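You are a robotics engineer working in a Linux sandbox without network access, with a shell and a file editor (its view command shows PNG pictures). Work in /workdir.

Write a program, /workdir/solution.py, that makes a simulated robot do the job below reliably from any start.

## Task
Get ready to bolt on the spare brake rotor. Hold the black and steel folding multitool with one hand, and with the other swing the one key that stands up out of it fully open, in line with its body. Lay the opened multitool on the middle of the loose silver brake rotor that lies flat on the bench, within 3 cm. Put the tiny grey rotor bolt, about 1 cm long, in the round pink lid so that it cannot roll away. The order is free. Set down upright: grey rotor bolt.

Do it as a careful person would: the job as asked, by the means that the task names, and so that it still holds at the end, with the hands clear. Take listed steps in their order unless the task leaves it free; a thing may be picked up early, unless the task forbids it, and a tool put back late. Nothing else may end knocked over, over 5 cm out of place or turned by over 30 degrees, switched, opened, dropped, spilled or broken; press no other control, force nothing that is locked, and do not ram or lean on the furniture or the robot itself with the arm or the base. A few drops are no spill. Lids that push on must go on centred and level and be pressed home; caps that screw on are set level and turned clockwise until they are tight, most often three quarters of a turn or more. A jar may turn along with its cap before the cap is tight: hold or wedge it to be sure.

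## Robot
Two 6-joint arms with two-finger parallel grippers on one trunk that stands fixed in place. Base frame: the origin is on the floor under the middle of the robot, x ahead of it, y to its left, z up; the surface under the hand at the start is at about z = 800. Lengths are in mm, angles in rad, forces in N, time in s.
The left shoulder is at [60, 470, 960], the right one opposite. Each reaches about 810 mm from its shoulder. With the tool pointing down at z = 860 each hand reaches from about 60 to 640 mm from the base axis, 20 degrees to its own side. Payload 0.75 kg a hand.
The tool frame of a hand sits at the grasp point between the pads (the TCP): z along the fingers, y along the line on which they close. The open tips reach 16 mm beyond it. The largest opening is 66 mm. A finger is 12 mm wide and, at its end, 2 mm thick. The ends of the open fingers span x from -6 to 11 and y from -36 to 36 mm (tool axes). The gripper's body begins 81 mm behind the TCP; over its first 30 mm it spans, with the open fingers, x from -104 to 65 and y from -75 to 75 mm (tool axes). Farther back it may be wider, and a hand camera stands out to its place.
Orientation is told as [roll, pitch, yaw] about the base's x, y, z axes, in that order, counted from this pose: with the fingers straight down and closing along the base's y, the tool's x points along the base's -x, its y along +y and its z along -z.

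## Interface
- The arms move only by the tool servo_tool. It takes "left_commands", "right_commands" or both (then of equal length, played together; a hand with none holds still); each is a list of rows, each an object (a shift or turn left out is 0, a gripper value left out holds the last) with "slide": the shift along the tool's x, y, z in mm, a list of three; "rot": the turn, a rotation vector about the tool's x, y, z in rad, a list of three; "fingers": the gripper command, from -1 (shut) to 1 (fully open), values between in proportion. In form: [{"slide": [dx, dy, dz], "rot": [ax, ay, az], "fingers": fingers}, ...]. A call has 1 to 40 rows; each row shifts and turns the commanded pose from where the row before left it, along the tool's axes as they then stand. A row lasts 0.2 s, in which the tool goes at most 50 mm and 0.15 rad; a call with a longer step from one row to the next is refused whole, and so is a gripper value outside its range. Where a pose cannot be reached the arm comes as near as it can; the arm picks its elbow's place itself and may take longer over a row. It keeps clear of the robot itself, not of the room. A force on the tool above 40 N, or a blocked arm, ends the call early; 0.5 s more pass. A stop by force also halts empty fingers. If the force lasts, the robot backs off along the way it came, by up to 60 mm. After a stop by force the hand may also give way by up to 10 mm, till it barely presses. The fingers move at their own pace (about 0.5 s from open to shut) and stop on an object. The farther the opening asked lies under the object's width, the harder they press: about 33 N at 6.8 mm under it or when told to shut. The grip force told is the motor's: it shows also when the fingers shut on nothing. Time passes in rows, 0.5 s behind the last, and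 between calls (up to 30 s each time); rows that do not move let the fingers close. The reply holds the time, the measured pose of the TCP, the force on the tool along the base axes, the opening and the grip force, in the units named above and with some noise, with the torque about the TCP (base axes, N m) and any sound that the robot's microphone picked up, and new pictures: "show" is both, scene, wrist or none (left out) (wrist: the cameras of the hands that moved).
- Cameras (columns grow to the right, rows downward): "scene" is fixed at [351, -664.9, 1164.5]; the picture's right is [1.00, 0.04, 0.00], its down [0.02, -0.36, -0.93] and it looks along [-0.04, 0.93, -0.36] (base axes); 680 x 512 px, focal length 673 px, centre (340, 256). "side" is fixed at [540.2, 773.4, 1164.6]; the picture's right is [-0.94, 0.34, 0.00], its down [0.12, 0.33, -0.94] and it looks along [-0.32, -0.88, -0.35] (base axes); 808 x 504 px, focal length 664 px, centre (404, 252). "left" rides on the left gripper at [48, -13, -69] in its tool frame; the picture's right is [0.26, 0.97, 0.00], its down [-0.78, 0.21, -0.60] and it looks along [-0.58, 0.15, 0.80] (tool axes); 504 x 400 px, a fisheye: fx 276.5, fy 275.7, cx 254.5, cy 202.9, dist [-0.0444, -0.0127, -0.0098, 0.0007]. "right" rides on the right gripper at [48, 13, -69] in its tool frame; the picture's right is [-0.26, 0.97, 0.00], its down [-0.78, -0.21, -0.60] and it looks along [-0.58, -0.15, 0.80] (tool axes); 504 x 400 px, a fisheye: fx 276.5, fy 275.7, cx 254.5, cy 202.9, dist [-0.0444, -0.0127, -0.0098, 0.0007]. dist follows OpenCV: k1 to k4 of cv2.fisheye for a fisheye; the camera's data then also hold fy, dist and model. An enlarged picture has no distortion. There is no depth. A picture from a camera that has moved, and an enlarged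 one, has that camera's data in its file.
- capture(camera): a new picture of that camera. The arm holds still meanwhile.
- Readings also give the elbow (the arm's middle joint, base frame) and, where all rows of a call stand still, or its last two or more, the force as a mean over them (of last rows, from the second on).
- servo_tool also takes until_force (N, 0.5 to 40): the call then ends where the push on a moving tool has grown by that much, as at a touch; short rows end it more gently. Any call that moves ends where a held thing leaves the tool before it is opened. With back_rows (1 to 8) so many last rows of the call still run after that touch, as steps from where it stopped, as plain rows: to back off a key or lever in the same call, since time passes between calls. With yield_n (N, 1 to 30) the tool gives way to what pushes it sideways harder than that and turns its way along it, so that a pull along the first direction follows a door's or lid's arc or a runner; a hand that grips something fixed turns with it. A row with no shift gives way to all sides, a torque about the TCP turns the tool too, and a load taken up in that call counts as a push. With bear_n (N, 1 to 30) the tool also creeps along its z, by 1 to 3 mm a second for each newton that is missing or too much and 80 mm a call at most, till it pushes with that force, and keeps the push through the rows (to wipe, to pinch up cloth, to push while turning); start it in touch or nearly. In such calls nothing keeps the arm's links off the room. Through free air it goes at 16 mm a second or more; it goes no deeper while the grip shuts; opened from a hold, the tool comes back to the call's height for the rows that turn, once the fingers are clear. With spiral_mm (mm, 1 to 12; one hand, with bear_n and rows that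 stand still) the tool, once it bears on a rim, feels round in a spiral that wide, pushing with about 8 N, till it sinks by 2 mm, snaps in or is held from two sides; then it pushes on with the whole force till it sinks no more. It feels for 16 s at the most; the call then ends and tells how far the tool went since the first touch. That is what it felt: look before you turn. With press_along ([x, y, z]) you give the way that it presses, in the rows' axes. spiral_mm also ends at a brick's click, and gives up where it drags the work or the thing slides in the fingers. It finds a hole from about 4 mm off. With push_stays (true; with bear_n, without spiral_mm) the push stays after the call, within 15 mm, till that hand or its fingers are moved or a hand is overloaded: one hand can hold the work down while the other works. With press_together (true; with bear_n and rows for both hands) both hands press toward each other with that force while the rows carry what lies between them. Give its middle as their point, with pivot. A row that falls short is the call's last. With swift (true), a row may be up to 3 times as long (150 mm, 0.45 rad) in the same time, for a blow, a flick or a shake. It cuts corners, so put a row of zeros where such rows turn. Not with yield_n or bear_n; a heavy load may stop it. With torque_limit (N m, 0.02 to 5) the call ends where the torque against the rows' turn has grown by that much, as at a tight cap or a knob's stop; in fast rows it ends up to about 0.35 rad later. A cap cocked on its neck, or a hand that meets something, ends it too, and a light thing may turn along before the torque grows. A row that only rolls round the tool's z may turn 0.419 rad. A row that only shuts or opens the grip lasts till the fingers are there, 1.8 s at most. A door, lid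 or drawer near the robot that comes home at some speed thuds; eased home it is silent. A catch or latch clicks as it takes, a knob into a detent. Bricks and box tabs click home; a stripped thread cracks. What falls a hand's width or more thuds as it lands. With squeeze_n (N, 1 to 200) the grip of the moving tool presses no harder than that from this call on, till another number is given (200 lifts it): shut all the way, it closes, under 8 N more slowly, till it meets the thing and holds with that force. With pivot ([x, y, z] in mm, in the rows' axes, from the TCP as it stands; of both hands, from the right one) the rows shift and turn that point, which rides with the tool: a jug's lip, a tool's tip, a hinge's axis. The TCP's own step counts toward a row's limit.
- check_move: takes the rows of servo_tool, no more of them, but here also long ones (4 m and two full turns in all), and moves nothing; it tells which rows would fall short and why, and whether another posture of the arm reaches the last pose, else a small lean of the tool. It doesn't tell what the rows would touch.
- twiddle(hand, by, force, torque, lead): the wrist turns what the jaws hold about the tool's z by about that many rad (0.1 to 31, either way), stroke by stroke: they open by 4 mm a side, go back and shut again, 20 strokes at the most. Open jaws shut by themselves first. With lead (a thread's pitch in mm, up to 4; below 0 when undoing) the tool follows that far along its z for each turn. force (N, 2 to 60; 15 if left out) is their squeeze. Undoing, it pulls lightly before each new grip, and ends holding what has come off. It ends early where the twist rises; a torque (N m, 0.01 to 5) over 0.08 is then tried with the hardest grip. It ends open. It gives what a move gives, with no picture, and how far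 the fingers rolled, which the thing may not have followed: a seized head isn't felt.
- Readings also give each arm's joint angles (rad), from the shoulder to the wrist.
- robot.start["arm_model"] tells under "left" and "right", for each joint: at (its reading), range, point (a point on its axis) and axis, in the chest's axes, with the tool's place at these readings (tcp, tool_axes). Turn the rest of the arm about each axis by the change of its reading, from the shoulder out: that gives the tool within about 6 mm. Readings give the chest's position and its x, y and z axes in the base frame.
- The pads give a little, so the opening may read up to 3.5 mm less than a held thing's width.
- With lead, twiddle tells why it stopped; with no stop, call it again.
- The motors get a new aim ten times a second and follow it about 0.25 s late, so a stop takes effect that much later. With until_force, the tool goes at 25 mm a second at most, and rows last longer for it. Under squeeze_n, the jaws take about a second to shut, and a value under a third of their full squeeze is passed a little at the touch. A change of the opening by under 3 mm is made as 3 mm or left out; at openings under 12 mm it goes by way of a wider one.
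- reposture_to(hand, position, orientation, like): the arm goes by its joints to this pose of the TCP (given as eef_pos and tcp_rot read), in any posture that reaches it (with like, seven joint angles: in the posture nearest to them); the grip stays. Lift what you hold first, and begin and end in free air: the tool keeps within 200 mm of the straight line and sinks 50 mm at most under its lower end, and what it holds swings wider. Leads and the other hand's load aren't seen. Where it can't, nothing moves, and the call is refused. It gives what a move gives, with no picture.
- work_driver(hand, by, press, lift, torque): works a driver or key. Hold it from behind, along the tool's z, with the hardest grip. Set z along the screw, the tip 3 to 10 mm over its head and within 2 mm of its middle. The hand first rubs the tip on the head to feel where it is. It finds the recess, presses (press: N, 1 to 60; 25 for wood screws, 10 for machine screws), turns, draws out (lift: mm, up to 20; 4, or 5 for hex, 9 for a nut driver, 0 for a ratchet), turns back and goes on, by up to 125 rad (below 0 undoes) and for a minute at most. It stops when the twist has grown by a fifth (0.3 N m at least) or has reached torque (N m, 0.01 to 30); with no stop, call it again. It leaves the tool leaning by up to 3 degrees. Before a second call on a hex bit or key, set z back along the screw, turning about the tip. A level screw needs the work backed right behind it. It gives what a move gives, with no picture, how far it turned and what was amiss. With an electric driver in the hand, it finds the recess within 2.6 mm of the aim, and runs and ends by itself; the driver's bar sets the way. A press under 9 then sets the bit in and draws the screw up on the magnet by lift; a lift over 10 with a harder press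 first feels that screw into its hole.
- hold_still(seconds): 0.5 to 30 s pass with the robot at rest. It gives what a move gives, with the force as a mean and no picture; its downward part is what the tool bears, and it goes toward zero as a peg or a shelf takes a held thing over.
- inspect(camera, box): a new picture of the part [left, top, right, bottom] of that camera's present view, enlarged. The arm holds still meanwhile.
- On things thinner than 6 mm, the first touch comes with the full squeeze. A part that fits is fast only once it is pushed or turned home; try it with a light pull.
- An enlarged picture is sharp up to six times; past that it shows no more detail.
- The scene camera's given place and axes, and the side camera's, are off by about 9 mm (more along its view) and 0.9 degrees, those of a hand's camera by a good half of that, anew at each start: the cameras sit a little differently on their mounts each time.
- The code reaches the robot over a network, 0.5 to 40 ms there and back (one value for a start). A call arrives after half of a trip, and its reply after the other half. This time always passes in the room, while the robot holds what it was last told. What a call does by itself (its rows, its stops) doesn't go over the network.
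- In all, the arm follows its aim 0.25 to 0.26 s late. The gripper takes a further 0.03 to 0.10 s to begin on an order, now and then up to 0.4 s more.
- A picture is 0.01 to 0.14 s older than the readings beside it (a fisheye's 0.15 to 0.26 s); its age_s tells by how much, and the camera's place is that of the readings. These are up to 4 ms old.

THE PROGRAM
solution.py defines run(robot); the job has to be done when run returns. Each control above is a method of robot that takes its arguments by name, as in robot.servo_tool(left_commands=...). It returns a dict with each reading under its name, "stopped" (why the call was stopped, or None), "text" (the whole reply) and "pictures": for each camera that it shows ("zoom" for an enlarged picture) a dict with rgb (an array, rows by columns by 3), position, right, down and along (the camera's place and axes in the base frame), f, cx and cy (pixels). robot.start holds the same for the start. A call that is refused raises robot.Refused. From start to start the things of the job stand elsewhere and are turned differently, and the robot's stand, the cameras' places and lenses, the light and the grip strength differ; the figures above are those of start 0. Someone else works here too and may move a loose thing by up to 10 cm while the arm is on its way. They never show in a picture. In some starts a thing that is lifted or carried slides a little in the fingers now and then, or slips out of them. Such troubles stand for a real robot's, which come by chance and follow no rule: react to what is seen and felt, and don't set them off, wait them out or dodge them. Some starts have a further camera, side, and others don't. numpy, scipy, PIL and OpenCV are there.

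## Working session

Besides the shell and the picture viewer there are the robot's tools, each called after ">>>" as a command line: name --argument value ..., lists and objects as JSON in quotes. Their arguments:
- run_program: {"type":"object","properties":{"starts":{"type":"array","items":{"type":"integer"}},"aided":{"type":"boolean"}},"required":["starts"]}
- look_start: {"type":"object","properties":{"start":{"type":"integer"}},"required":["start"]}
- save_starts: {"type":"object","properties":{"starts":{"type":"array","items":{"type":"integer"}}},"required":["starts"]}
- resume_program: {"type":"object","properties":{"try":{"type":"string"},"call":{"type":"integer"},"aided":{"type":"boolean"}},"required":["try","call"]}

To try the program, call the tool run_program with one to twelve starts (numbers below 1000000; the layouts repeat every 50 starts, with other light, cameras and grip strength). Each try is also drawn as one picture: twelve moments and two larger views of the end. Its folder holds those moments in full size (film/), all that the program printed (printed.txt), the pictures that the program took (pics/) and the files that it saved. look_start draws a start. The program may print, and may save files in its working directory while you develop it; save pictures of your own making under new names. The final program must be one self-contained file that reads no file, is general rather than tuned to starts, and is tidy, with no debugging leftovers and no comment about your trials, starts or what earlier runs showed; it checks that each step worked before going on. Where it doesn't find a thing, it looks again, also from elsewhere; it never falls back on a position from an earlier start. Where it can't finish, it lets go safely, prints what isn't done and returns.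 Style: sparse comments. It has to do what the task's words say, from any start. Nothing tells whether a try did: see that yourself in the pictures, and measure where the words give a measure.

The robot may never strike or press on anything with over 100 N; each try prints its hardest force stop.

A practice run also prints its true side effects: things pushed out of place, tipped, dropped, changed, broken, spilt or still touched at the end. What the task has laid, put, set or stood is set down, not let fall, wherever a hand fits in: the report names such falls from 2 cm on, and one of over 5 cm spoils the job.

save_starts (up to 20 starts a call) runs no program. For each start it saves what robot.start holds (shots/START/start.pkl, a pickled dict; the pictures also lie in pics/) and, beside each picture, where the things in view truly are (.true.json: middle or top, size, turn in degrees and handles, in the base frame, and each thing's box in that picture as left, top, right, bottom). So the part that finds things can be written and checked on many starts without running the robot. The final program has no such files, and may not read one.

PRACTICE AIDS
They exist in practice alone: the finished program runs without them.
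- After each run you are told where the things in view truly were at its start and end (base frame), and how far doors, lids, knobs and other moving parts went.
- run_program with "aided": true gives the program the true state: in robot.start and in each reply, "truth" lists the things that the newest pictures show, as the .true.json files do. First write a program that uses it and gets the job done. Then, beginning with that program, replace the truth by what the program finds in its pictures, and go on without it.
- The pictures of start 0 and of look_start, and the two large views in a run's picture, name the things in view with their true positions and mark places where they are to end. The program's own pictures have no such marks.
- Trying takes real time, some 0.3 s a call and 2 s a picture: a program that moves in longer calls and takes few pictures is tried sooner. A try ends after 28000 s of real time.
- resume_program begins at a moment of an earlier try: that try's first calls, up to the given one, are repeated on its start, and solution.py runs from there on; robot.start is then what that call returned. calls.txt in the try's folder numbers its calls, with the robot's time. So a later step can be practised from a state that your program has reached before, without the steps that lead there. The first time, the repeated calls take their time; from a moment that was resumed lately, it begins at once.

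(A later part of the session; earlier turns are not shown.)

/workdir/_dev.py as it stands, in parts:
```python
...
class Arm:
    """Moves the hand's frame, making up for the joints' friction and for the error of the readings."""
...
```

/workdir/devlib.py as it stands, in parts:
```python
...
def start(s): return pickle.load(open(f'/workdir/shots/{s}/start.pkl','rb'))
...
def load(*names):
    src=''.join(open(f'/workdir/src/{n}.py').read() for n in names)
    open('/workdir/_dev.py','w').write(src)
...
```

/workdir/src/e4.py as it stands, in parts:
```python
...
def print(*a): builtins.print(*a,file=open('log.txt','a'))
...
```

```bash
cd /workdir && sed -n 260,500p src/d_job.py
```

```text
                    pass

    def lower_load(self, arm):
        if arm.load and arm.width > 3:
            pose = arm.hand @ arm.held
            height = pose(arm.load.corners)[:, 2].min() - self.bench.floor(arm.load, pose.p)[1]
            if height > 2:
                arm.touch_down(arm.hand.moved(-height * UP))

    # ------------------------------------------------------------ the bolt

    def bolt_rests(self, arm, held):
        """Hand poses that stand the bolt in the lid, as (cost, pose)."""
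        lid, axis = self.bench.known[LID].p, held.R[:, 2]
        upright = np.arctan2(-axis[0], -axis[2])
        tilt = np.clip(upright, rad(-37), rad(45))
        roll = turn([np.clip(np.arcsin(axis[1]), -0.25, 0.25), 0, 0])
        point = lid - 22 * heading(arm.azimuth(lid)) + (2 + BOLT_FOOT) * UP
        for aside in rad(np.arange(-150, 151, 15)):
            axes = hand_axes(arm.azimuth(lid) + aside, tilt) @ roll.T
            hand = Pose(point - axes @ held.p, axes)
            yield max(self.bench.cost(arm, hand, 26, [BOLT]), abs(upright - tilt) / rad(10)) + 0.05 * abs(aside), hand

    def plan_bolt(self, arm, bolt):
        """The grip's yaw and tilt: one from which the bolt can be stood up, if there is one."""
        if bolt.tilt < rad(40):
            yaws, tilts = arm.azimuth(bolt.p) + rad(np.arange(-90, 91, 15)), rad([25, 30, 35, 40, 45, 15, 5])
        else:
            yaws, tilts = bearing(bolt.R[:, 2]) + np.array([0, np.pi]), rad([45, 38, 31, 20, 10, 0, -10, -20, -30, -36])
        plans = []
        for yaw in yaws:
            for tilt in tilts:
                grip = bolt_grip(bolt, yaw, tilt)
                cost = max(self.bench.cost(arm, backed(grip, d), 26, [BOLT]) for d in (0, 40))
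                plans.append((cost + 0.1 * abs(wrap(yaw - arm.azimuth(bolt.p))), yaw, tilt, grip))
        plans.sort(key=lambda plan: plan[0])
        if plans[0][0] > 1.2:
            raise Trouble("there is no way to take the bolt")
        rated = [(max(cost, min(c for c, _ in self.bolt_rests(arm, grip.inverse() @ bolt))), yaw, tilt)
                 for cost, yaw, tilt, grip in plans[:20] if cost < 1.2]
        best = min(rated, key=lambda plan: plan[0])
        return best[1:] if best[0] < 1 else plans[0][1:3]

    def bolt_step(self):
        arm, bench = self.use(self.right), self.bench
        lid = bench.find(arm, LID)
        bolt = bench.find(arm, BOLT)
        if bolt.tilt < rad(25) and apart(bolt.p, lid.p) < 55:
            return True
        yaw, tilt = self.plan_bolt(arm, bolt)
        arm.travel(backed(bolt_grip(bolt, yaw, tilt), 90), 26)
        bolt = bench.follow_up(arm, BOLT, 20)
        yaw, tilt = self.plan_bolt(arm, bolt)
        bolt = self.close_in(arm, BOLT, lambda pose: bolt_grip(pose, yaw, tilt), 26, (50, 20))
        arm.feel_floor(bolt_grip(bolt, yaw, tilt, 0), bench.floor(BOLT, bolt.p)[1])
        bolt = bench.follow_up(arm, BOLT, 8)
        arm.go(bolt_grip(bolt, yaw, tilt), 8, within=FINE)
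        self.take(arm, BOLT, bolt, 5, 12)
        for _ in range(2):
            self.carry(arm, self.bolt_goal(arm, tilt))
            bench.follow_up(arm, LID, 110)
        self.put_down(arm, self.bolt_goal(arm, tilt))

    def bolt_goal(self, arm, tilt):
        """Upright in the lid; failing that, lying there with its head to the arm, so that the next grip can stand it."""
        cost, hand = min(self.bolt_rests(arm, arm.held), key=lambda rest: rest[0])
        if cost < 1.2:
            return hand
        lid = self.bench.known[LID].p
        hands = [Pose(lid + 6.5 * UP, hand_axes(yaw, tilt)) @ Pose(-arm.held.p) for yaw in rad(np.arange(0, 360, 10))]
        return min(hands, key=lambda hand: 5 * max(self.bench.cost(arm, hand, 26, [BOLT]), 0.8)
                   + (hand @ arm.held).R[:, 2] @ heading(arm.azimuth(lid)))

    # ------------------------------------------------------------ the multitool

    def work_cost(self, body):
        """How well both hands can work on a multitool that lies there."""
        outline = body(block(np.arange(-38, 90, 14), (-22, 0, 22), (-7,)))
        cost = self.bench.cost(self.left, body_grip(body), 56, [MULTITOOL], outline)
        for push, angle in ((key_cross, 70), (key_cross, 125), (key_fork, 125), (key_fork, 180)) if cost < 1.5 else ():
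            cost = max(cost, self.bench.cost(self.right, push(body, rad(angle)), FORK, [MULTITOOL]))
        return cost

    def work_place(self, body):
        places = [flat([x, y, BENCH + 7], yaw) for x in np.arange(300, 541, 20) for y in np.arange(-160, 241, 20)
                  for yaw in rad([-130, -110, -90, -70, -50])]
        return min(places, key=lambda place: max(self.work_cost(place), 0.15) + apart(place.p, body.p) / 1000
                   + 0.1 * abs(wrap(place.yaw - body.yaw)))

    def plan_shift(self, body, goal):
        """The arm and grip that bring the body to goal, turned as near to it as they can."""
        plans = []
        for arm in (self.left, self.right):
            for end, along in ((0, -12), (np.pi, 4)):
                for aside in rad([0, 10, -10, 20, -20, 28, -28]):
                    for tilt in rad([40, 47, 25, 5]):
                        grip = (along, end + aside, tilt)
                        cost = self.bench.cost(arm, body_grip(body, *grip), 58, [MULTITOOL]) + abs(aside)
                        for short in (0, 0.25, 0.5, 0.75) if cost < 1.7 else ():
                            place = flat(goal.p, goal.yaw + short * wrap(body.yaw - goal.yaw))
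                            there = self.bench.cost(arm, body_grip(place, *grip), 58, [MULTITOOL])
                            plans.append((max(cost, there) + 0.3 * abs(wrap(place.yaw - goal.yaw)), arm, grip, place))
        if not plans:
            raise Trouble("the multitool is out of reach")
        return min(plans, key=lambda plan: plan[0])[1:]

    def take_body(self, arm, *grip):
        body = self.close_in(arm, MULTITOOL, lambda pose: body_grip(pose, *grip), 58, (110, 45, 15))
        arm.go(body_grip(body, *grip), 8, within=FINE)
        self.take(arm, MULTITOOL, body, 34, 50)

    def shift(self, body):
        """Moves the multitool to where both hands reach it."""
        arm, grip, place = self.plan_shift(body, self.work_place(body))
        self.take_body(self.use(arm), *grip)
        self.carry(arm, place @ arm.held.inverse())
        self.put_down(arm, self.level_goal(arm, place))

    def level_goal(self, arm, place):
        """The hand's pose that lays the body at place, leaning no more than the housing allows."""
        hand = place @ arm.held.inverse()
        if hand(HOUSING)[:, 2].min() < BENCH + 12:
            hand = flat(place.p, place.yaw - (arm.hand @ arm.held).yaw) @ Pose(R=arm.hand.R) @ Pose(-arm.held.p)
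        return hand.moved(max(0, place.p[2] - 7 - (hand @ arm.held)(MULTITOOL.corners)[:, 2].min()) * UP)

    def see_key(self, arm):
        """The key's angle, seen from its side."""
        body = self.bench.known[MULTITOOL]
        views = [backed(Pose(body(HINGE), hand_axes(yaw, tilt)), 110) for tilt in (0.55, 0.75, 0.35)
                 for yaw in arm.azimuth(body.p) + rad([0, 15, -15, 30, -30, 45, -45])]
        arm.travel(min(views, key=lambda hand: 2 * max(arm.strain(hand), 0.5)
                       - abs(unit((hand @ arm.mount).p - body(HINGE)) @ body.R[:, 1])))
        return self.bench.key(arm)

    def stroke(self, body, push, angle, end, step):
        """Drives the key along its arc, as hard as its hinge asks, and follows the body where its holder yields."""
        arm, holder = self.right, self.left
        force = np.array([5.0, 0, 0])
        for _ in range(20):
            last, angle, before = angle, min(angle + step, end), holder.hand.p
            frame = body.R @ np.transpose([key_way(angle + np.pi / 2), key_way(angle), [0, 1, 0]])
            arm.follow([push(body, a) for a in np.linspace(last, angle, 4)[1:]], push=frame @ force)
            body = body.moved(holder.hand.p - before)
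            behind = (push(body, angle).p - arm.hand.p) @ frame
            force = np.clip(force + 0.5 * behind, [0, -6, -6], [30, 6, 6])
            self.note(body, angle, behind, force)
            if last == end or (angle == end and behind[0] < 2) or norm(behind[1:]) > 14:
                break
            if behind[0] > 8 and angle < end:
                angle -= step / 2
        arm.relax()
        self.bench.known[MULTITOOL] = body
        return angle

    def note(self, *a):
        pass

    def swing_key(self):
        arm, holder, bench = self.right, self.left, self.bench
        for _ in range(7):
            arm.travel(backed(key_cross(bench.known[MULTITOOL], rad(90)), 60), CROSS)
            angle = bench.key(arm)
            if angle > KEY_OPEN:
                break
            holder.follow([holder.hand] * 3, push=-14 * UP)
            if angle < rad(112):
                body = bench.follow_up(arm, MULTITOOL, 12)
                arm.go(backed(key_cross(body, angle, 6), 30), 12, within=4)
                arm.go(key_cross(body, angle, 6), 10, within=4)
                self.stroke(body, key_cross, angle, rad(130), rad(12))
            else:
                body = self.close_in(arm, MULTITOOL, lambda pose: key_fork(pose, angle, 4), FORK, (50, 12))
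                arm.go(key_fork(body, angle, 2), 8, within=(1.3, 2, 2))
                self.stroke(body, key_fork, angle, rad(186), rad(9))
            arm.go(backed(arm.hand, 25), 10, within=12)
            holder.relax()
        else:
            raise Trouble("the key does not open")
        arm.park()
        self.check_hold(holder)

    def rotor_place(self, arm):
        rotor = self.bench.known[ROTOR].p
        places = [flat(rotor + 9 * UP, arm.azimuth(rotor) + aside) @ Pose([-6, 0, 0]) for aside in rad(np.arange(-90, 91, 10))]
        return min(places, key=lambda place: 0.1 * abs(wrap(place.yaw - (arm.hand @ arm.held).yaw)) + max(0.3, self.bench.cost(
            arm, place @ arm.held.inverse(), 58, [MULTITOOL, ROTOR], place(HINGE + [[KEY_LENGTH, 0, -2]]))))

    def multitool_step(self):
        bench, left = self.bench, self.left
        near_left = MULTITOOL in bench.known and bench.known[MULTITOOL].p[1] > -20
        arm = self.use(left if near_left else self.right)
        bench.find(arm, MULTITOOL)
        opened = self.see_key(arm) > KEY_OPEN - rad(2)
        body = bench.known[MULTITOOL]
        if opened and ROTOR in bench.known and apart(body.p, bench.known[ROTOR].p) < 60:
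            rotor = bench.spot(arm, ROTOR, bench.known[ROTOR].p, 35)
            if rotor and apart(body.p, rotor.p) < 20:
                return True
        if (bench.cost(left, body_grip(body), 58, [MULTITOOL, ROTOR]) if opened else self.work_cost(body)) > 0.8:
            return self.shift(body)
        self.use(self.right)
        bench.find(self.use(left), ROTOR)
        self.take_body(left)
        if not opened:
            self.swing_key()
        for _ in range(2):
            self.carry(left, self.rotor_place(left) @ left.held.inverse())
            bench.spot(left, ROTOR, bench.known[ROTOR].p, 110)
        self.put_down(left, self.level_goal(left, self.rotor_place(left)))

    # ------------------------------------------------------------ all together

    def persist(self, step):
        """Repeats the step till it sees its goal met. Returns the rounds that it had to act, or the last trouble."""
        trouble = Trouble("it did not come out as it should")
        for rounds in range(ROUNDS):
            try:
                if step():
                    return rounds
            except Trouble as error:
                trouble = error
                self.recover()
        return trouble

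    def run(self):
        steps = {"the bolt upright in the lid": self.bolt_step, "the opened multitool on the rotor": self.multitool_step}
        results = {}
        for turn_number, goal in enumerate(list(steps) * 3):
            results[goal] = self.persist(steps[goal])
            if turn_number and not (isinstance(results[goal], int) and results[goal]):
                break
        self.recover()
        for goal, result in results.items():
            if isinstance(result, Trouble):
                print(f"Not done: {goal}, because {result}.")


def run(robot):
    Job(robot).run()
```

```bash
cd /workdir && cat src/z_spy.py; cat lg.sh ev.sh vw.py vlib.py edlib.py; ls runs
```

```text
# ---- development only
import pickle, time, traceback
np.set_printoptions(precision=1, suppress=True, linewidth=220)
TRUTH = {}
SPY = {'n': 0, 'last': None, 'views': [], 'fits': [], 'calls': [], 'moves': []}
NAMES = {'bolt': 'spare bolt', 'multitool': 'folding multitool', 'pink lid': 'pink tub lid', 'brake rotor': 'slotted brake rotor'}
def log(*a):
    print(*a, file=open('log.txt', 'a'))
class Spy:
    def __init__(s, robot):
        s.r = robot; s.start = robot.start; s.Refused = robot.Refused; s.note(robot.start)
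    def note(s, r):
        for t in r.get('truth') or []:
            TRUTH[t['name']] = t
        if 'left_eef_pos' in r: SPY['last'] = r
    def __getattr__(s, k):
        f = getattr(s.r, k)
        def g(**kw):
            t0 = time.time(); r = f(**kw); SPY['n'] += 1; SPY['calls'].append((k, t0, time.time() - t0, r.get('time_s'), len(kw.get('left_commands') or kw.get('right_commands') or [])))
            s.note(r)
            extra = [l for l in r['text'].split('\n') if l and not l.startswith(('left_', 'right_', 'chest', 'time_s', 'left joints', 'right joints', 'truth', 'stops so far'))]
            if k not in ('inspect', 'capture') and extra: log('      TEXT', str(extra)[:600])
            return r
        return g
def hook(owner, name):
    old = getattr(owner, name) if owner else globals()[name]
    def deco(f):
        def new(*a, **k): return f(old, *a, **k)
        if owner: setattr(owner, name, new)
        else: globals()[name] = new
    return deco
def tr(name):
    t = TRUTH.get(NAMES.get(name, name))
    if not t: return ''
    return f"true {t['centre']} yaw {t['yaw']} tilt {t['tilt']}" + (f" key {TRUTH['star key']['now']}" if name == 'multitool' and 'star key' in TRUTH else '')
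@hook(Arm, 'send')
def _(old, self, aims, opening=None):
    q0 = self.q; j0 = SPY['last'][self.name + '_joint angles']
    try: old(self, aims, opening)
    finally:
        SPY['moves'].append(dict(n=SPY['n'], arm=self.name, q0=q0, j0=j0, aims=np.array([self.joints(a) for a in aims]), q=self.q, j=SPY['last'][self.name + '_joint angles'], F=SPY['last'][self.name + '_contact_force'], M=SPY['last'][self.name + '_moment'], lags=self.lags.copy(), load=bool(self.load), kind=SPY.pop('kind', None)))
        r = SPY['last']; g = getattr(self, 'goal', None)
        log(f"    #{SPY['n']} {self.name[0]} t{r['time_s']:.0f} n{len(aims)} at", self.hand.p, 'err', (self.hand.p - g.p) @ g.R if g else '', 'F', np.round(r[self.name + '_contact_force']).astype(int), 'w', self.width)
@hook(Arm, 'follow')
def _(old, self, hands, *a, **k):
    self.goal = hands[-1]; SPY['kind'] = 'push' if k.get('push') is not None else 'trim' if k.get('trim') else 'go'
    return old(self, hands, *a, **k)
@hook(Arm, 'look')
def _(old, self, *a):
    v = old(self, *a)
    v.id = len(SPY['views']); V_LAST[0] = v
    SPY['views'].append(dict(n=SPY['n'], arm=self.name, jpg=cv2.imencode('.jpg', v.rgb, [1, 97])[1], cam=(v.camera.p, v.camera.R), f=v.f, centre=v.centre, dist=v.dist, hand=(self.hand.p, self.hand.R), tcp=(self.tcp.p, self.tcp.R), q=SPY['last'][self.name + '_joint angles'], w=self.width, truth={k: TRUTH.get(k) for k in [*NAMES.values(), 'star key']}, fits=[], keys=[], searches=[]))
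    return v
def nm(parts): return ([t.name for t in (LID, ROTOR, MULTITOOL, BOLT) if t.parts is parts] + ['fingers'])[0]
@hook(None, 'fit')
def _(old, view, parts, pose, freedom, slack, hidden=(), ground=WOOD):
    p, s = old(view, parts, pose, freedom, slack, hidden, ground)
    if hasattr(view, 'id'):
        SPY['views'][view.id]['fits'].append((nm(parts), (pose.p, pose.R), (p.p, p.R), s, ground))
        SPY['fits'].append(round(float(s), 2))
    return p, s
@hook(Bench, 'settle')
def _(old, self, view, thing, rest, *a):
    SPY['fits'] = []
    p, s = old(self, view, thing, rest, *a)
    SPY['views'][view.id]['fits'].append((thing.name, (rest.p, rest.R), (p.p, p.R), s, a[-1]))
    log(f"   fit v{view.id} {thing.name} {s:.2f} by", p.p - rest.p, 'to', p.p, f'yaw {np.degrees(p.yaw):.0f} tilt {np.degrees(p.tilt):.1f}', SPY['fits'][:-1] and SPY['fits'])
    return p, s
@hook(None, 'search')
def _(old, view, parts, rests, centre, radius, *a, **k):
    t = time.process_time(); f = old(view, parts, rests, centre, radius, *a, **k)
    if hasattr(view, 'id'):
        SPY['views'][view.id]['searches'].append((nm(parts), centre, radius))
        log(f'   search v{view.id} {nm(parts)} r{radius} {time.process_time() - t:.1f}s', [round(float(s), 2) for s, _ in f])
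    return f
@hook(None, 'key_angle')
def _(old, view, body, *a):
    r = old(view, body, *a); SPY['views'][view.id]['keys'].append(((body.p, body.R), r))
    if len(SPY['views'][view.id]['fits']) == 0: log(f'   key v{view.id} {np.degrees(r[0]):.0f} clarity {r[1]:.2f} body yaw {np.degrees(body.yaw):.0f}', tr('multitool'))
    return r
@hook(Bench, 'spot')
def _(old, self, arm, thing, *a):
    p = old(self, arm, thing, *a)
    log('  SPOT', arm.name, thing.name, (p.p, round(np.degrees(p.yaw)), round(np.degrees(p.tilt))) if p else None, tr(thing.name), 'err', np.degrees(arm.errors[1:6]), round(arm.errors[9], 1), 'lag', np.round(arm.lags[:, :3].T.ravel() * 1000).astype(int))
    return p
def traced(owner, name):
    @hook(owner, name)
    def _(old, self, *a, **k):
        log(name.upper(), f"#{SPY['n']} t{SPY['last']['time_s']:.0f}", *[getattr(x, '__name__', None) or getattr(x, 'name', x.p if isinstance(x, Pose) else round(x, 2) if isinstance(x, float) else '') for x in a])
        try: r = old(self, *a, **k)
        except Trouble as e:
            if name.endswith('_step'): log('TROUBLE', e)
            raise
        if name.startswith('plan') or name.endswith('_step'): log(' ->', name, [x.name if hasattr(x, 'name') else (x.p, round(np.degrees(x.yaw))) if isinstance(x, Pose) else np.round(x, 2).tolist() for x in r] if isinstance(r, (tuple, list)) else r)
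        return r
for n in 'bolt_step multitool_step plan_bolt plan_shift take carry put_down recover shift stroke swing_key'.split(): traced(Job, n)
for n in 'find key'.split(): traced(Bench, n)
for n in 'feel_floor'.split(): traced(Arm, n)
@hook(Job, 'check_hold')
def _(old, self, arm):
    SPY['fits'] = []; old(self, arm); p = arm.hand @ arm.held
    f = SPY['views'][-1]['fits'][-1]; c = Pose(*f[1]).inverse() @ Pose(*f[2])
    log('  HELD', f"v{len(SPY['views']) - 1}", SPY['fits'], 'change', c.p, np.degrees(turn_of(c.R)), arm.held.p, 'at', p.p, round(np.degrees(p.yaw)), round(np.degrees(p.tilt), 1), tr(arm.load.name))
ROUNDS = 4
@hook(Job, 'note')
def _(old, self, body, angle, behind, force):
    r = SPY['last']
    log(f"  STEP aim {np.degrees(angle):.0f} behind", behind, 'force', force, 'body', body.p, tr('multitool'), 'Fl', np.round(r['left_contact_force']).astype(int))
V_LAST = [None]
@hook(None, 'run')
def _(old, robot):
    try: old(Spy(robot))
    except SystemExit: print('gave up')
    except Exception: log(traceback.format_exc()); raise
    finally: pickle.dump(SPY['views'], open('views.pkl', 'wb')); pickle.dump((SPY['calls'], SPY['moves']), open('moves.pkl', 'wb'))
@hook(Job, 'recover')
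def _(old, self):
    SPY['rec'] = SPY.get('rec', 0) + 1
    if SPY['rec'] > 5: log('GIVING UP'); raise SystemExit
    old(self)
#!/bin/bash
# lg.sh RUN[_startS]: compact log
f=$(ls /workdir/runs/$(printf %03d ${1%%_*})_start${2:-*}/log.txt)
cat $f | sed 's/array//g; s/np.float64//g; s/  */ /g; s/\[ /[/g; s/\.0\b//g' | cut -c1-200
#!/bin/bash
# ev.sh RUN START: events only
./lg.sh $1 $2 | grep -v -e search -e '^ #' -e ' fit' -e '^FIND' -e '^KEY' -e '^PLAN' | sed 's/ err \[.*//; s/(//g; s/)//g; s/\. / /g; s/\.\]/]/g; s/ tilt 0//; s/SPOT //' | cut -c1-170
from vlib import *
vs=views(glob.glob(f'runs/{int(sys.argv[1]):03d}_start{sys.argv[2]}')[0]); ids=[int(a) for a in sys.argv[3:]]
ims=[show(vs[i]) for i in ids]
S=440
ims=[cv2.resize(i,None,fx=S/max(i.shape[:2]),fy=S/max(i.shape[:2]),interpolation=cv2.INTER_AREA if max(i.shape)>S else cv2.INTER_CUBIC) for i in ims]
mont(ims,'v/a.png',min(4,len(ids)) if len(ids) not in (5,6) else 3,1.0,ids)
from devlib import *
load('a_geom','b_view','c_arm','d_job')
import _dev as M
def views(run):
    if isinstance(run,int): run=glob.glob(f'/workdir/runs/{run:03d}_*')[0]
    return pickle.load(open(run+'/views.pkl','rb'))
def V(d):
    rgb=cv2.imdecode(d['jpg'],1)
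    data=dict(rgb=rgb,f=d['f'][0],fy=d['f'][1],cx=d['centre'][0]+.5,cy=d['centre'][1]+.5)
    if d['dist'] is not None: data.update(model='fisheye',dist=d['dist'])
    v=M.View(data,M.Pose(*d['cam'])); v.d=d; v.hand=M.Pose(*d['hand'])
    v.fingers=M.placed(M.finger_parts(d['w']-1,-1,62,M.HIDDEN),v.hand)
    return v
PARTS={t.name:t.parts for t in (M.LID,M.ROTOR,M.MULTITOOL,M.BOLT)}
def show(d,k=1,crop=False,which=-1):
    v=V(d)
    if d['fits'] and d['fits'][which][0] in PARTS:
        n,_,p,s,g=d['fits'][which]
        return overlay(M,v,M.placed(PARTS[n],M.Pose(*p))+v.fingers,k,crop,g)
    return cv2.resize(gam(v.rgb),None,fx=k,fy=k)
if __name__=='__main__':
    vs=views(int(sys.argv[1])); ids=[int(a) for a in sys.argv[2:]]
    ims=[show(vs[i]) for i in ids]
    ims=[cv2.resize(i,None,fx=600/max(i.shape[:2]),fy=600/max(i.shape[:2]),interpolation=cv2.INTER_AREA if max(i.shape)>600 else cv2.INTER_CUBIC) for i in ims]
    mont(ims,'v/a.png',min(3,len(ids)) if len(ids)!=4 else 2,1.0 if len(ids)<=6 else 0.7,ids)
class Ed:
    def __init__(s,n): s.p=f'/workdir/src/{n}.py'; s.s=open(s.p).read()
    def __enter__(s): return s
    def __exit__(s,t,*a):
        if t is None: open(s.p,'w').write(s.s)
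    def rep(s,a,b):
        assert a in s.s, a
        s.s=s.s.replace(a,b)
    def between(s,a,b,new):
        i=s.s.index(a); j=s.s.index(b,i) if b else len(s.s)
        s.s=s.s[:i]+new+s.s[j:]
004_start0
005_start0
006_start0
007_start0
007_start13
007_start49
008_start1
008_start2
009_start0
010_start0
011_start3
012_start49
013_start49
014_start4
015_start4
016_start13
017_start13
018_start13
018_start49
018_start8
019_start13
020_start13
021_start13
022_start13
023_start1
023_start35
023_start39
023_start40
023_start49
023_start8
```

```bash
cd /workdir && ./lg.sh 23 1 | grep -n -i -e "out of reach" -e TROUBLE -e plan_shift -e "^SHIFT" | cut -c1-400 | head -20; ./lg.sh 23 1 | grep -A14 -m1 "^SHIFT" | cut -c1-260; grep -m2 "out of reach" runs/023_start1/log.txt | cut -c1-700
```

```text
145:SHIFT #74 t90 [492.2 -168.7 807. ]
146:PLAN_SHIFT #74 t90 [492.2 -168.7 807. ] [480. 0. 807.]
147: -> plan_shift ['right', [4, 3.14, 0.82], (([480., 0., 807.]), -90)]
148: TEXT ["right hand out of reach, approached as far as the arm can: row 8 (row 8: the arm can't take that pose from this posture; short by 13 mm and 0.122 rad)"]
151: TEXT ["right hand out of reach, approached as far as the arm can: row 3 (row 3: the arm can't take that pose from this posture; short by 6 mm and 0.017 rad)"]
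153: TEXT ["right hand out of reach, approached as far as the arm can: row 1 (row 1: the arm can't take that pose from this posture; short by 13 mm and 0.017 rad)"]
155: TEXT ["right hand out of reach, approached as far as the arm can: row 1 (row 1: the arm can't take that pose from this posture; short by 16 mm and 0.017 rad)"]
157: TEXT ["right hand out of reach, approached as far as the arm can: row 1 (row 1: the arm can't take that pose from this posture; short by 21 mm and 0.035 rad)"]
159: TEXT ["right hand out of reach, approached as far as the arm can: row 1 (row 1: the arm can't take that pose from this posture; short by 23 mm and 0.035 rad)"]
161: TEXT ["right hand out of reach, approached as far as the arm can: row 1 (row 1: the arm can't take that pose from this posture; short by 28 mm and 0.035 rad)"]
163: TEXT ["right hand out of reach, approached as far as the arm can: row 1 (row 1: the arm can't take that pose from this posture; short by 31 mm and 0.052 rad)"]
165: TEXT ["right hand out of reach, approached as far as the arm can: row 1 (row 1: the arm can't take that pose from this posture; short by 34 mm and 0.052 rad)"]
167: TEXT ["right hand out of reach, approached as far as the arm can: row 1 (row 1: the arm can't take that pose from this posture; short by 38 mm and 0.052 rad)"]
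169: TEXT ["right hand out of reach, approached as far as the arm can: row 1 (row 1: the arm can't take that pose from this posture; short by 39 mm and 0.052 rad)"]
171: TEXT ["right hand out of reach, approached as far as the arm can: row 1 (row 1: the arm can't take that pose from this posture; short by 40 mm and 0.07 rad)"]
173:TROUBLE the right hand does not get to its place
192: TEXT ['right hand out of reach, approached as far as the arm can: row 8 (row 8: joint 5 at its end (1 is at the shoulder); short by 9 mm and 0.14 rad)']
194: TEXT ['right hand out of reach, approached as far as the arm can: row 1 (row 1: joint 5 at its end (1 is at the shoulder); short by 23 mm and 0.052 rad)']
196: TEXT ['right hand out of reach, approached as far as the arm can: row 1 (row 1: joint 5 at its end (1 is at the shoulder); short by 30 mm and 0.052 rad)']
198: TEXT ['right hand out of reach, approached as far as the arm can: row 1 (row 1: joint 5 at its end (1 is at the shoulder); short by 32 mm and 0.07 rad)']
SHIFT #74 t90 [492.2 -168.7 807. ]
PLAN_SHIFT #74 t90 [492.2 -168.7 807. ] [480. 0. 807.]
 -> plan_shift ['right', [4, 3.14, 0.82], (([480., 0., 807.]), -90)]
 TEXT ["right hand out of reach, approached as far as the arm can: row 8 (row 8: the arm can't take that pose from this posture; short by 13 mm and 0.122 rad)"]
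 #75 r t94 n21 at [450.3 -223.9 888.7] err [-27.1 42.6 31. ] F [10 7 -4] w 57.9
 #76 r t96 n3 at [447.5 -230. 883.8] err [-19.3 45.5 29.9] F [5 -2 -6] w 57.9
 TEXT ["right hand out of reach, approached as far as the arm can: row 3 (row 3: the arm can't take that pose from this posture; short by 6 mm and 0.017 rad)"]
 #77 r t97 n3 at [447.5 -236.6 880.9] err [-12.7 45.6 27. ] F [8 0 -5] w 57.9
 TEXT ["right hand out of reach, approached as far as the arm can: row 1 (row 1: the arm can't take that pose from this posture; short by 13 mm and 0.017 rad)"]
 #78 r t98 n3 at [446.9 -237.1 881. ] err [-12.5 46.2 26.5] F [11 9 -4] w 57.9
 TEXT ["right hand out of reach, approached as far as the arm can: row 1 (row 1: the arm can't take that pose from this posture; short by 16 mm and 0.017 rad)"]
 #79 r t98 n3 at [446.1 -239.1 879.6] err [-10.1 47. 26.1] F [13 9 -5] w 57.9
 TEXT ["right hand out of reach, approached as far as the arm can: row 1 (row 1: the arm can't take that pose from this posture; short by 21 mm and 0.035 rad)"]
 #80 r t99 n3 at [445. -241.5 878.6] err [-7.7 48.1 25. ] F [12 10 -6] w 57.9
 TEXT ["right hand out of reach, approached as far as the arm can: row 1 (row 1: the arm can't take that pose from this posture; short by 23 mm and 0.035 rad)"]
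      TEXT ["right hand out of reach, approached as far as the arm can: row 8 (row 8: the arm can't take that pose from this posture; short by 13.0 mm and 0.122 rad)"]
      TEXT ["right hand out of reach, approached as far as the arm can: row 3 (row 3: the arm can't take that pose from this posture; short by 6.0 mm and 0.017 rad)"]
```

```bash
cd /workdir && python3 - <<'E'
from vlib import *
s=start(1)
print(s['arm_model']['right'])
print(s['right_joint angles'], s['left_joint angles'])
class R: pass
r=R(); r.start=s
a=M.Arm(r,'right'); print(a.q, a.links, a.shoulder)
a=M.Arm(r,'left'); print(a.q, a.links, a.shoulder)
calls,moves=pickle.load(open('runs/023_start1/moves.pkl','rb'))
for arm in ('right','left'):
  Q=np.array([m['q'] for m in moves if m['arm']==arm]); J=np.array([m['j'] for m in moves if m['arm']==arm])
  if len(Q)==0: continue
  for k in range(0,len(Q),max(1,len(Q)//6)): print(arm,np.round(Q[k],2),np.round(J[k],2))
calls,moves=pickle.load(open('runs/023_start8/moves.pkl','rb'))
for arm in ('left',):
  Q=np.array([m['q'] for m in moves if m['arm']==arm]); J=np.array([m['j'] for m in moves if m['arm']==arm])
  for k in range(0,len(Q),max(1,len(Q)//6)): print(arm,np.round(Q[k],2),np.round(J[k],2))
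E
```

```text
{'at': [0.54629, -0.23492, 0.0, 1.87134, 0.00017, 1.51355, 0.54454], 'range': [[-3.05433, 3.05433], [-1.81514, 1.22173], [0.0, 0.0], [0.03491, 3.10669], [-3.05433, 3.05433], [-1.8326, 2.19911], [-3.05433, 3.05433]], 'point': [[60.0, -470.0, -48.0], [60.0, -470.0, 0.0], [60.0, -470.0, 0.0], [49.8, -476.2, 305.6], [220.3, -372.5, 292.5], [305.6, -320.7, 286.0], [304.8, -321.1, 181.2]], 'axis': [[0.0, 0.0, 1.0], [-0.5195, 0.8545, 0.0], [0.0, 0.0, 0.0], [-0.5195, 0.8545, 0.0], [0.8526, 0.5184, -0.0656], [-0.5195, 0.8545, 0.0002], [-0.0072, -0.0041, -1.0]], 'slides': [False, False, False, False, False, False, False], 'tcp': [304.2, -321.5, 86.2], 'tool_axes': [[-1.0, -0.0009, 0.0064], [-0.0009, 1.0, -0.0041], [-0.0064, -0.0041, -1.0]]}
[0.546, -0.236, 0.0, 1.871, 0.0, 1.513, 0.545] [0.984, 0.668, 0.0, 0.813, 0.0, 1.676, 0.981]
[0.55 1.61 1.68 0.   1.51 0.55] (np.float64(305.8330263395371), np.float64(299.99674998239567), np.float64(199.80650640056746)) [  60.  -469.9  960.1]
[-0.98  0.71  0.62  0.    1.67 -0.98] (np.float64(305.86286142648964), np.float64(300.01576625237544), np.float64(199.82127013909206)) [ 60.  470.1 960.1]
right [ 0.89  1.75  2.11  0.    0.72 -0.01] [ 0.89 -0.38  0.    2.3   0.    0.72 -0.01]
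right [ 0.89  1.02  1.71  0.01  0.79 -0.03] [ 0.89  0.36  0.    1.91  0.02  0.79 -0.04]
right [ 0.52  1.27  2.08 -1.14  0.01  1.16] [ 0.52  0.1   0.    2.28 -1.12  0.01  1.14]
right [ 0.94  0.33  0.37 -0.27  2.2   2.62] [ 0.94  1.05  0.    0.57 -0.27  2.19  2.62]
right [ 1.05  1.48  2.1  -0.37  0.7   0.77] [ 1.05 -0.1   0.    2.29 -0.37  0.7   0.77]
right [ 0.48  1.37  2.22 -3.    0.04  3.01] [ 0.48  0.01  0.    2.41  0.12 -0.04 -0.1 ]
right [ 0.37  1.41  2.3   2.68  0.19 -2.61] [ 0.37 -0.04  0.    2.49 -0.48 -0.19  0.54]
left [-0.25  1.8   1.94 -0.02  1.42 -0.25] [ 0.25 -0.42  0.    2.13  0.02  1.42  0.24]
left [-0.25  1.79  1.94 -0.01  1.42 -0.25] [ 0.25 -0.42  0.    2.13  0.02  1.42  0.24]
left [-0.25  1.79  1.94 -0.01  1.42 -0.25] [ 0.25 -0.42  0.    2.13  0.02  1.42  0.24]
left [-0.25  1.79  1.94 -0.01  1.42 -0.25] [ 0.25 -0.42  0.    2.13  0.02  1.42  0.24]
left [-0.25  1.79  1.94 -0.01  1.42 -0.25] [ 0.25 -0.42  0.    2.13  0.02  1.42  0.24]
left [-0.25  1.79  1.94 -0.01  1.42 -0.25] [ 0.25 -0.42  0.    2.13  0.02  1.42  0.24]
left [-0.28  1.78  1.94  0.02  1.43 -0.28] [ 0.28 -0.4   0.    2.13 -0.02  1.43  0.28]
left [-0.46  0.51  1.02 -0.96  0.63  1.36] [ 0.46  0.87  0.    1.21  0.96  0.63 -1.36]
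left [-0.83  1.02  1.21 -0.02  0.85 -0.05] [0.83 0.36 0.   1.41 0.02 0.85 0.05]
left [-0.67  0.55  1.04 -0.77  0.64  1.2 ] [ 0.67  0.83  0.    1.23  0.77  0.65 -1.2 ]
left [-0.59  0.69  1.24 -0.94  0.64  1.41] [ 0.59  0.68  0.    1.44  0.94  0.64 -1.41]
left [-0.66  0.58  1.14 -0.88  0.58  1.31] [ 0.66  0.79  0.    1.33  0.88  0.58 -1.31]
left [-0.28  1.8   1.93 -0.03  1.4  -0.32] [ 0.28 -0.43  0.    2.13  0.03  1.4   0.32]
```

```bash
cd /workdir && ./lg.sh 23 40 | grep -v -e '^ #' | sed -n 1,400p | grep -n -e bolt -e BOLT -e TROUBLE | cut -c1-190 | head -90
```

```text
1:BOLT_STEP #0 t0
37:FIND #13 t26 right bolt
38: search v6 bolt r35 0.1s [0.92, 0.12, 0.08, 0.07]
39: fit v7 bolt 0.83 by [-0.4 -0.3 0.5] to [600.3 -96.5 809.1] yaw 3 tilt 0.6 []
40: SPOT right bolt (([600.6, -96.4, 808.6]), 3, 0) true [597, -89, 805] yaw 166 tilt 0 err [-0. 0.3 -2.2 -0.4 2. ] -0.4 lag [-2 2 -13 20 -14 6]
41:PLAN_BOLT #16 t29 right [600.6 -96.4 808.6]
42: -> plan_bolt [1.13, 0.79]
43: search v8 bolt r20 0.0s [0.87, 0.12, 0.07, 0.07]
44: fit v9 bolt 0.78 by [0.3 0.7 -0.4] to [600.9 -99.3 808.2] yaw 3 tilt 3.2 []
45: SPOT right bolt (([600.6, -99.8, 808.6]), 3, 0) true [597, -89, 805] yaw 166 tilt 0 err [-0. 0.3 -2.2 -0.4 2. ] -0.4 lag [-5 1 -10 20 -12 6]
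46:PLAN_BOLT #20 t34 right [600.6 -99.8 808.6]
47: -> plan_bolt [1.12, 0.79]
48: search v10 bolt r30 0.1s [0.86, 0.12, 0.07, 0.07]
49: fit v11 bolt 0.74 by [1.2 0.9 -0.9] to [601.2 -98.9 807.7] yaw 3 tilt 3.8 []
50: SPOT right bolt (([600.2, -100.5, 808.6]), 3, 0) true [597, -89, 805] yaw 166 tilt 0 err [-0. 0.3 -2.2 -0.4 2. ] -0.4 lag [-5 1 -11 35 -12 6]
51: search v12 bolt r8 0.0s [0.02, 0, 0, 0]
52: SPOT right bolt None true [539, -54, 803] yaw -154 tilt 74 err [-0. 0.3 -2.2 -0.4 2. ] -0.4 lag [-5 0 -9 35 -9 6]
53:TROUBLE the bolt is no longer where it was
55:BOLT_STEP #31 t51
62:FIND #33 t56 right bolt
63: search v14 bolt r35 0.1s [0.11, 0.08, 0.08, 0.07]
64: SPOT right bolt None true [539, -54, 803] yaw -154 tilt 74 err [0. 0.4 -2.2 -0.4 2.1] -0.8 lag [-4 2 -13 27 -15 2]
65: search v15 bolt r115 0.4s [0.78, 0.33, 0.32, 0.2]
66: fit v16 bolt 0.48 by [-1.1 0.5 -0.7] to [540.2 -60.4 804. ] yaw 155 tilt 75.9 []
67: SPOT right bolt (([539.9, -60.8, 804.7]), 157, 74) true [539, -54, 803] yaw -154 tilt 74 err [0. 0.4 -2.2 -0.4 2.1] -0.8 lag [-4 2 -13 27 -15 2]
68:PLAN_BOLT #37 t59 right [539.9 -60.8 804.7]
69: -> plan_bolt [5.88, 0.79]
70: search v17 bolt r20 0.0s [0.7, 0.04, 0.01, 0.01]
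71: fit v18 bolt 0.40 by [2.1 -1. -1.8] to [539.1 -59.5 802.9] yaw 155 tilt 74.9 []
72: SPOT right bolt (([536.5, -57.9, 804.7]), 152, 74) true [539, -54, 803] yaw -154 tilt 74 err [0. 0.4 -2.2 -0.4 2.1] -0.8 lag [-4 2 -7 27 -8 8]
73:PLAN_BOLT #41 t65 right [536.5 -57.9 804.7]
74: -> plan_bolt [5.8, 0.79]
75: search v19 bolt r30 0.1s [0.71, 0.41, 0.03, 0.02]
76: fit v20 bolt 0.35 by [1.4 -0.5 -1.8] to [539.6 -59.6 802.9] yaw -30 tilt 77.1 []
77: fit v21 bolt 0.11 by [-0.2 -0.1 0.1] to [561.4 -28. 804.8] yaw -38 tilt 74.1 []
78: SPOT right bolt None true [539, -54, 803] yaw -154 tilt 74 err [0. 0.4 -2.2 -0.4 2.1] -0.8 lag [-4 0 -12 37 -5 7]
79:TROUBLE the bolt is no longer where it was
81:BOLT_STEP #51 t81
88:FIND #53 t85 right bolt
89: search v23 bolt r35 0.1s [0.87, 0.25, 0.05, 0.02]
90: fit v24 bolt 0.59 by [1.1 -0. -0.5] to [539.9 -59.7 804.2] yaw 153 tilt 70.1 []
91: SPOT right bolt (([539.6, -59.9, 804.7]), 154, 74) true [539, -54, 803] yaw -154 tilt 74 err [0.1 0.5 -2.2 -0.5 2.1] -0.8 lag [-3 0 -15 33 -15 7]
92:PLAN_BOLT #56 t88 right [539.6 -59.9 804.7]
93: -> plan_bolt [5.82, 0.79]
94: search v25 bolt r20 0.0s [0.71, 0.03, 0.01, 0]
95: fit v26 bolt 0.42 by [1.9 -1.4 -1.8] to [539.7 -58.9 802.9] yaw 153 tilt 75.3 []
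96: SPOT right bolt (([537.1, -57.1, 804.7]), 152, 74) true [539, -54, 803] yaw -154 tilt 74 err [0.1 0.5 -2.2 -0.5 2.1] -0.8 lag [-5 1 -7 33 -9 10]
97:PLAN_BOLT #60 t94 right [537.1 -57.1 804.7]
98: -> plan_bolt [5.8, 0.79]
99: search v27 bolt r30 0.1s [0.68, 0.41, 0.03, 0.03]
100: fit v28 bolt 0.31 by [0.7 -0.2 -0.9] to [537.8 -57.4 803.8] yaw -28 tilt 76.9 []
101: fit v29 bolt 0.12 by [-0.1 -0.3 -0.3] to [561.6 -27.5 804.4] yaw -40 tilt 74.8 []
102: SPOT right bolt None true [539, -54, 803] yaw -154 tilt 74 err [0.1 0.5 -2.2 -0.5 2.1] -0.8 lag [-5 1 -2 43 0 10]
103:TROUBLE the bolt is no longer where it was
105:BOLT_STEP #70 t110
112:FIND #72 t114 right bolt
113: search v31 bolt r35 0.1s [0.87, 0.24, 0.09, 0.04]
114: fit v32 bolt 0.56 by [-0.4 -0.6 -1.6] to [540.9 -58.9 803.1] yaw 153 tilt 70.2 []
115: SPOT right bolt (([540. , -59.5, 804.7]), 153, 74) true [539, -54, 803] yaw -154 tilt 74 err [0.1 0.6 -2.1 -0.6 2.1] -1 lag [-4 -1 -13 28 -8 1]
116:PLAN_BOLT #75 t117 right [540. -59.5 804.7]
117: -> plan_bolt [5.82, 0.79]
118: search v33 bolt r20 0.0s [0.69, 0.03, 0.01, 0]
119: fit v34 bolt 0.42 by [1.7 -0.7 -1.4] to [539.3 -58.4 803.3] yaw 155 tilt 74.2 []
120: SPOT right bolt (([537.2, -57. , 804.7]), 154, 74) true [539, -54, 803] yaw -154 tilt 74 err [0.1 0.6 -2.1 -0.6 2.1] -1 lag [-4 1 -10 28 -5 7]
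121:PLAN_BOLT #79 t123 right [537.2 -57. 804.7]
122: -> plan_bolt [5.83, 0.79]
123: search v35 bolt r30 0.1s [0.67, 0.42, 0.04, 0.03]
124: fit v36 bolt 0.31 by [1.3 -0.7 -1.2] to [537.9 -57.7 803.5] yaw -27 tilt 77.6 []
125: fit v37 bolt 0.11 by [-0.3 -0.4 -0.4] to [561.5 -27.5 804.3] yaw -37 tilt 74.6 []
126: SPOT right bolt None true [539, -54, 803] yaw -154 tilt 74 err [0.1 0.6 -2.1 -0.6 2.1] -1 lag [-5 1 -9 38 -6 7]
127:TROUBLE the bolt is no longer where it was
358:BOLT_STEP #282 t422
365:FIND #285 t430 right bolt
366: search v100 bolt r35 0.1s [0.87, 0.04, 0.02, 0.01]
367: fit v101 bolt 0.59 by [0. 0.1 -0.9] to [540.3 -59.4 803.8] yaw 154 tilt 70.4 []
368: SPOT right bolt (([539.8, -59.7, 804.7]), 153, 74) true [539, -54, 803] yaw -154 tilt 74 err [0.2 0.7 -2.2 -0.5 1.9] -0.7 lag [-3 1 -9 41 -10 8]
369:PLAN_BOLT #288 t433 right [539.8 -59.7 804.7]
370: -> plan_bolt [5.82, 0.79]
371: search v102 bolt r20 0.1s [0.72, 0.01, 0.01, 0]
372: fit v103 bolt 0.42 by [1.7 -0.8 -1.4] to [540.9 -59.9 803.3] yaw 153 tilt 75.4 []
373: SPOT right bolt (([538.7, -58.5, 804.7]), 152, 74) true [539, -54, 803] yaw -154 tilt 74 err [0.2 0.7 -2.2 -0.5 1.9] -0.7 lag [-3 1 -2 41 -5 13]
374:PLAN_BOLT #292 t439 right [538.7 -58.5 804.7]
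375: -> plan_bolt [5.8, 0.79]
376: search v104 bolt r30 0.1s [0.72, 0.04, 0.03, 0.02]
377: fit v105 bolt 0.43 by [2.1 -1.4 -1.8] to [541.4 -61. 802.9] yaw -29 tilt 77.4 []
378: SPOT right bolt (([538.4, -58.8, 804.7]), -32, 74) true [539, -54, 803] yaw -154 tilt 74 err [0.2 0.7 -2.2 -0.5 1.9] -0.7 lag [-5 0 -1 39 -4 11]
379: search v106 bolt r8 0.0s [0.65, 0, 0, 0]
380: fit v107 bolt 0.35 by [2. -1.4 -1.4] to [539.2 -59.6 803.3] yaw -32 tilt 76.4 []
381: SPOT right bolt None true [539, -54, 803] yaw -154 tilt 74 err [0.2 0.7 -2.2 -0.5 1.9] -0.7 lag [-5 0 -1 39 4 11]
382:TROUBLE the bolt is no longer where it was
```

```bash
cd /workdir && python3 vw.py 23 40 16 18 20 24 28 103 105 107
```

```text
(no output)
```

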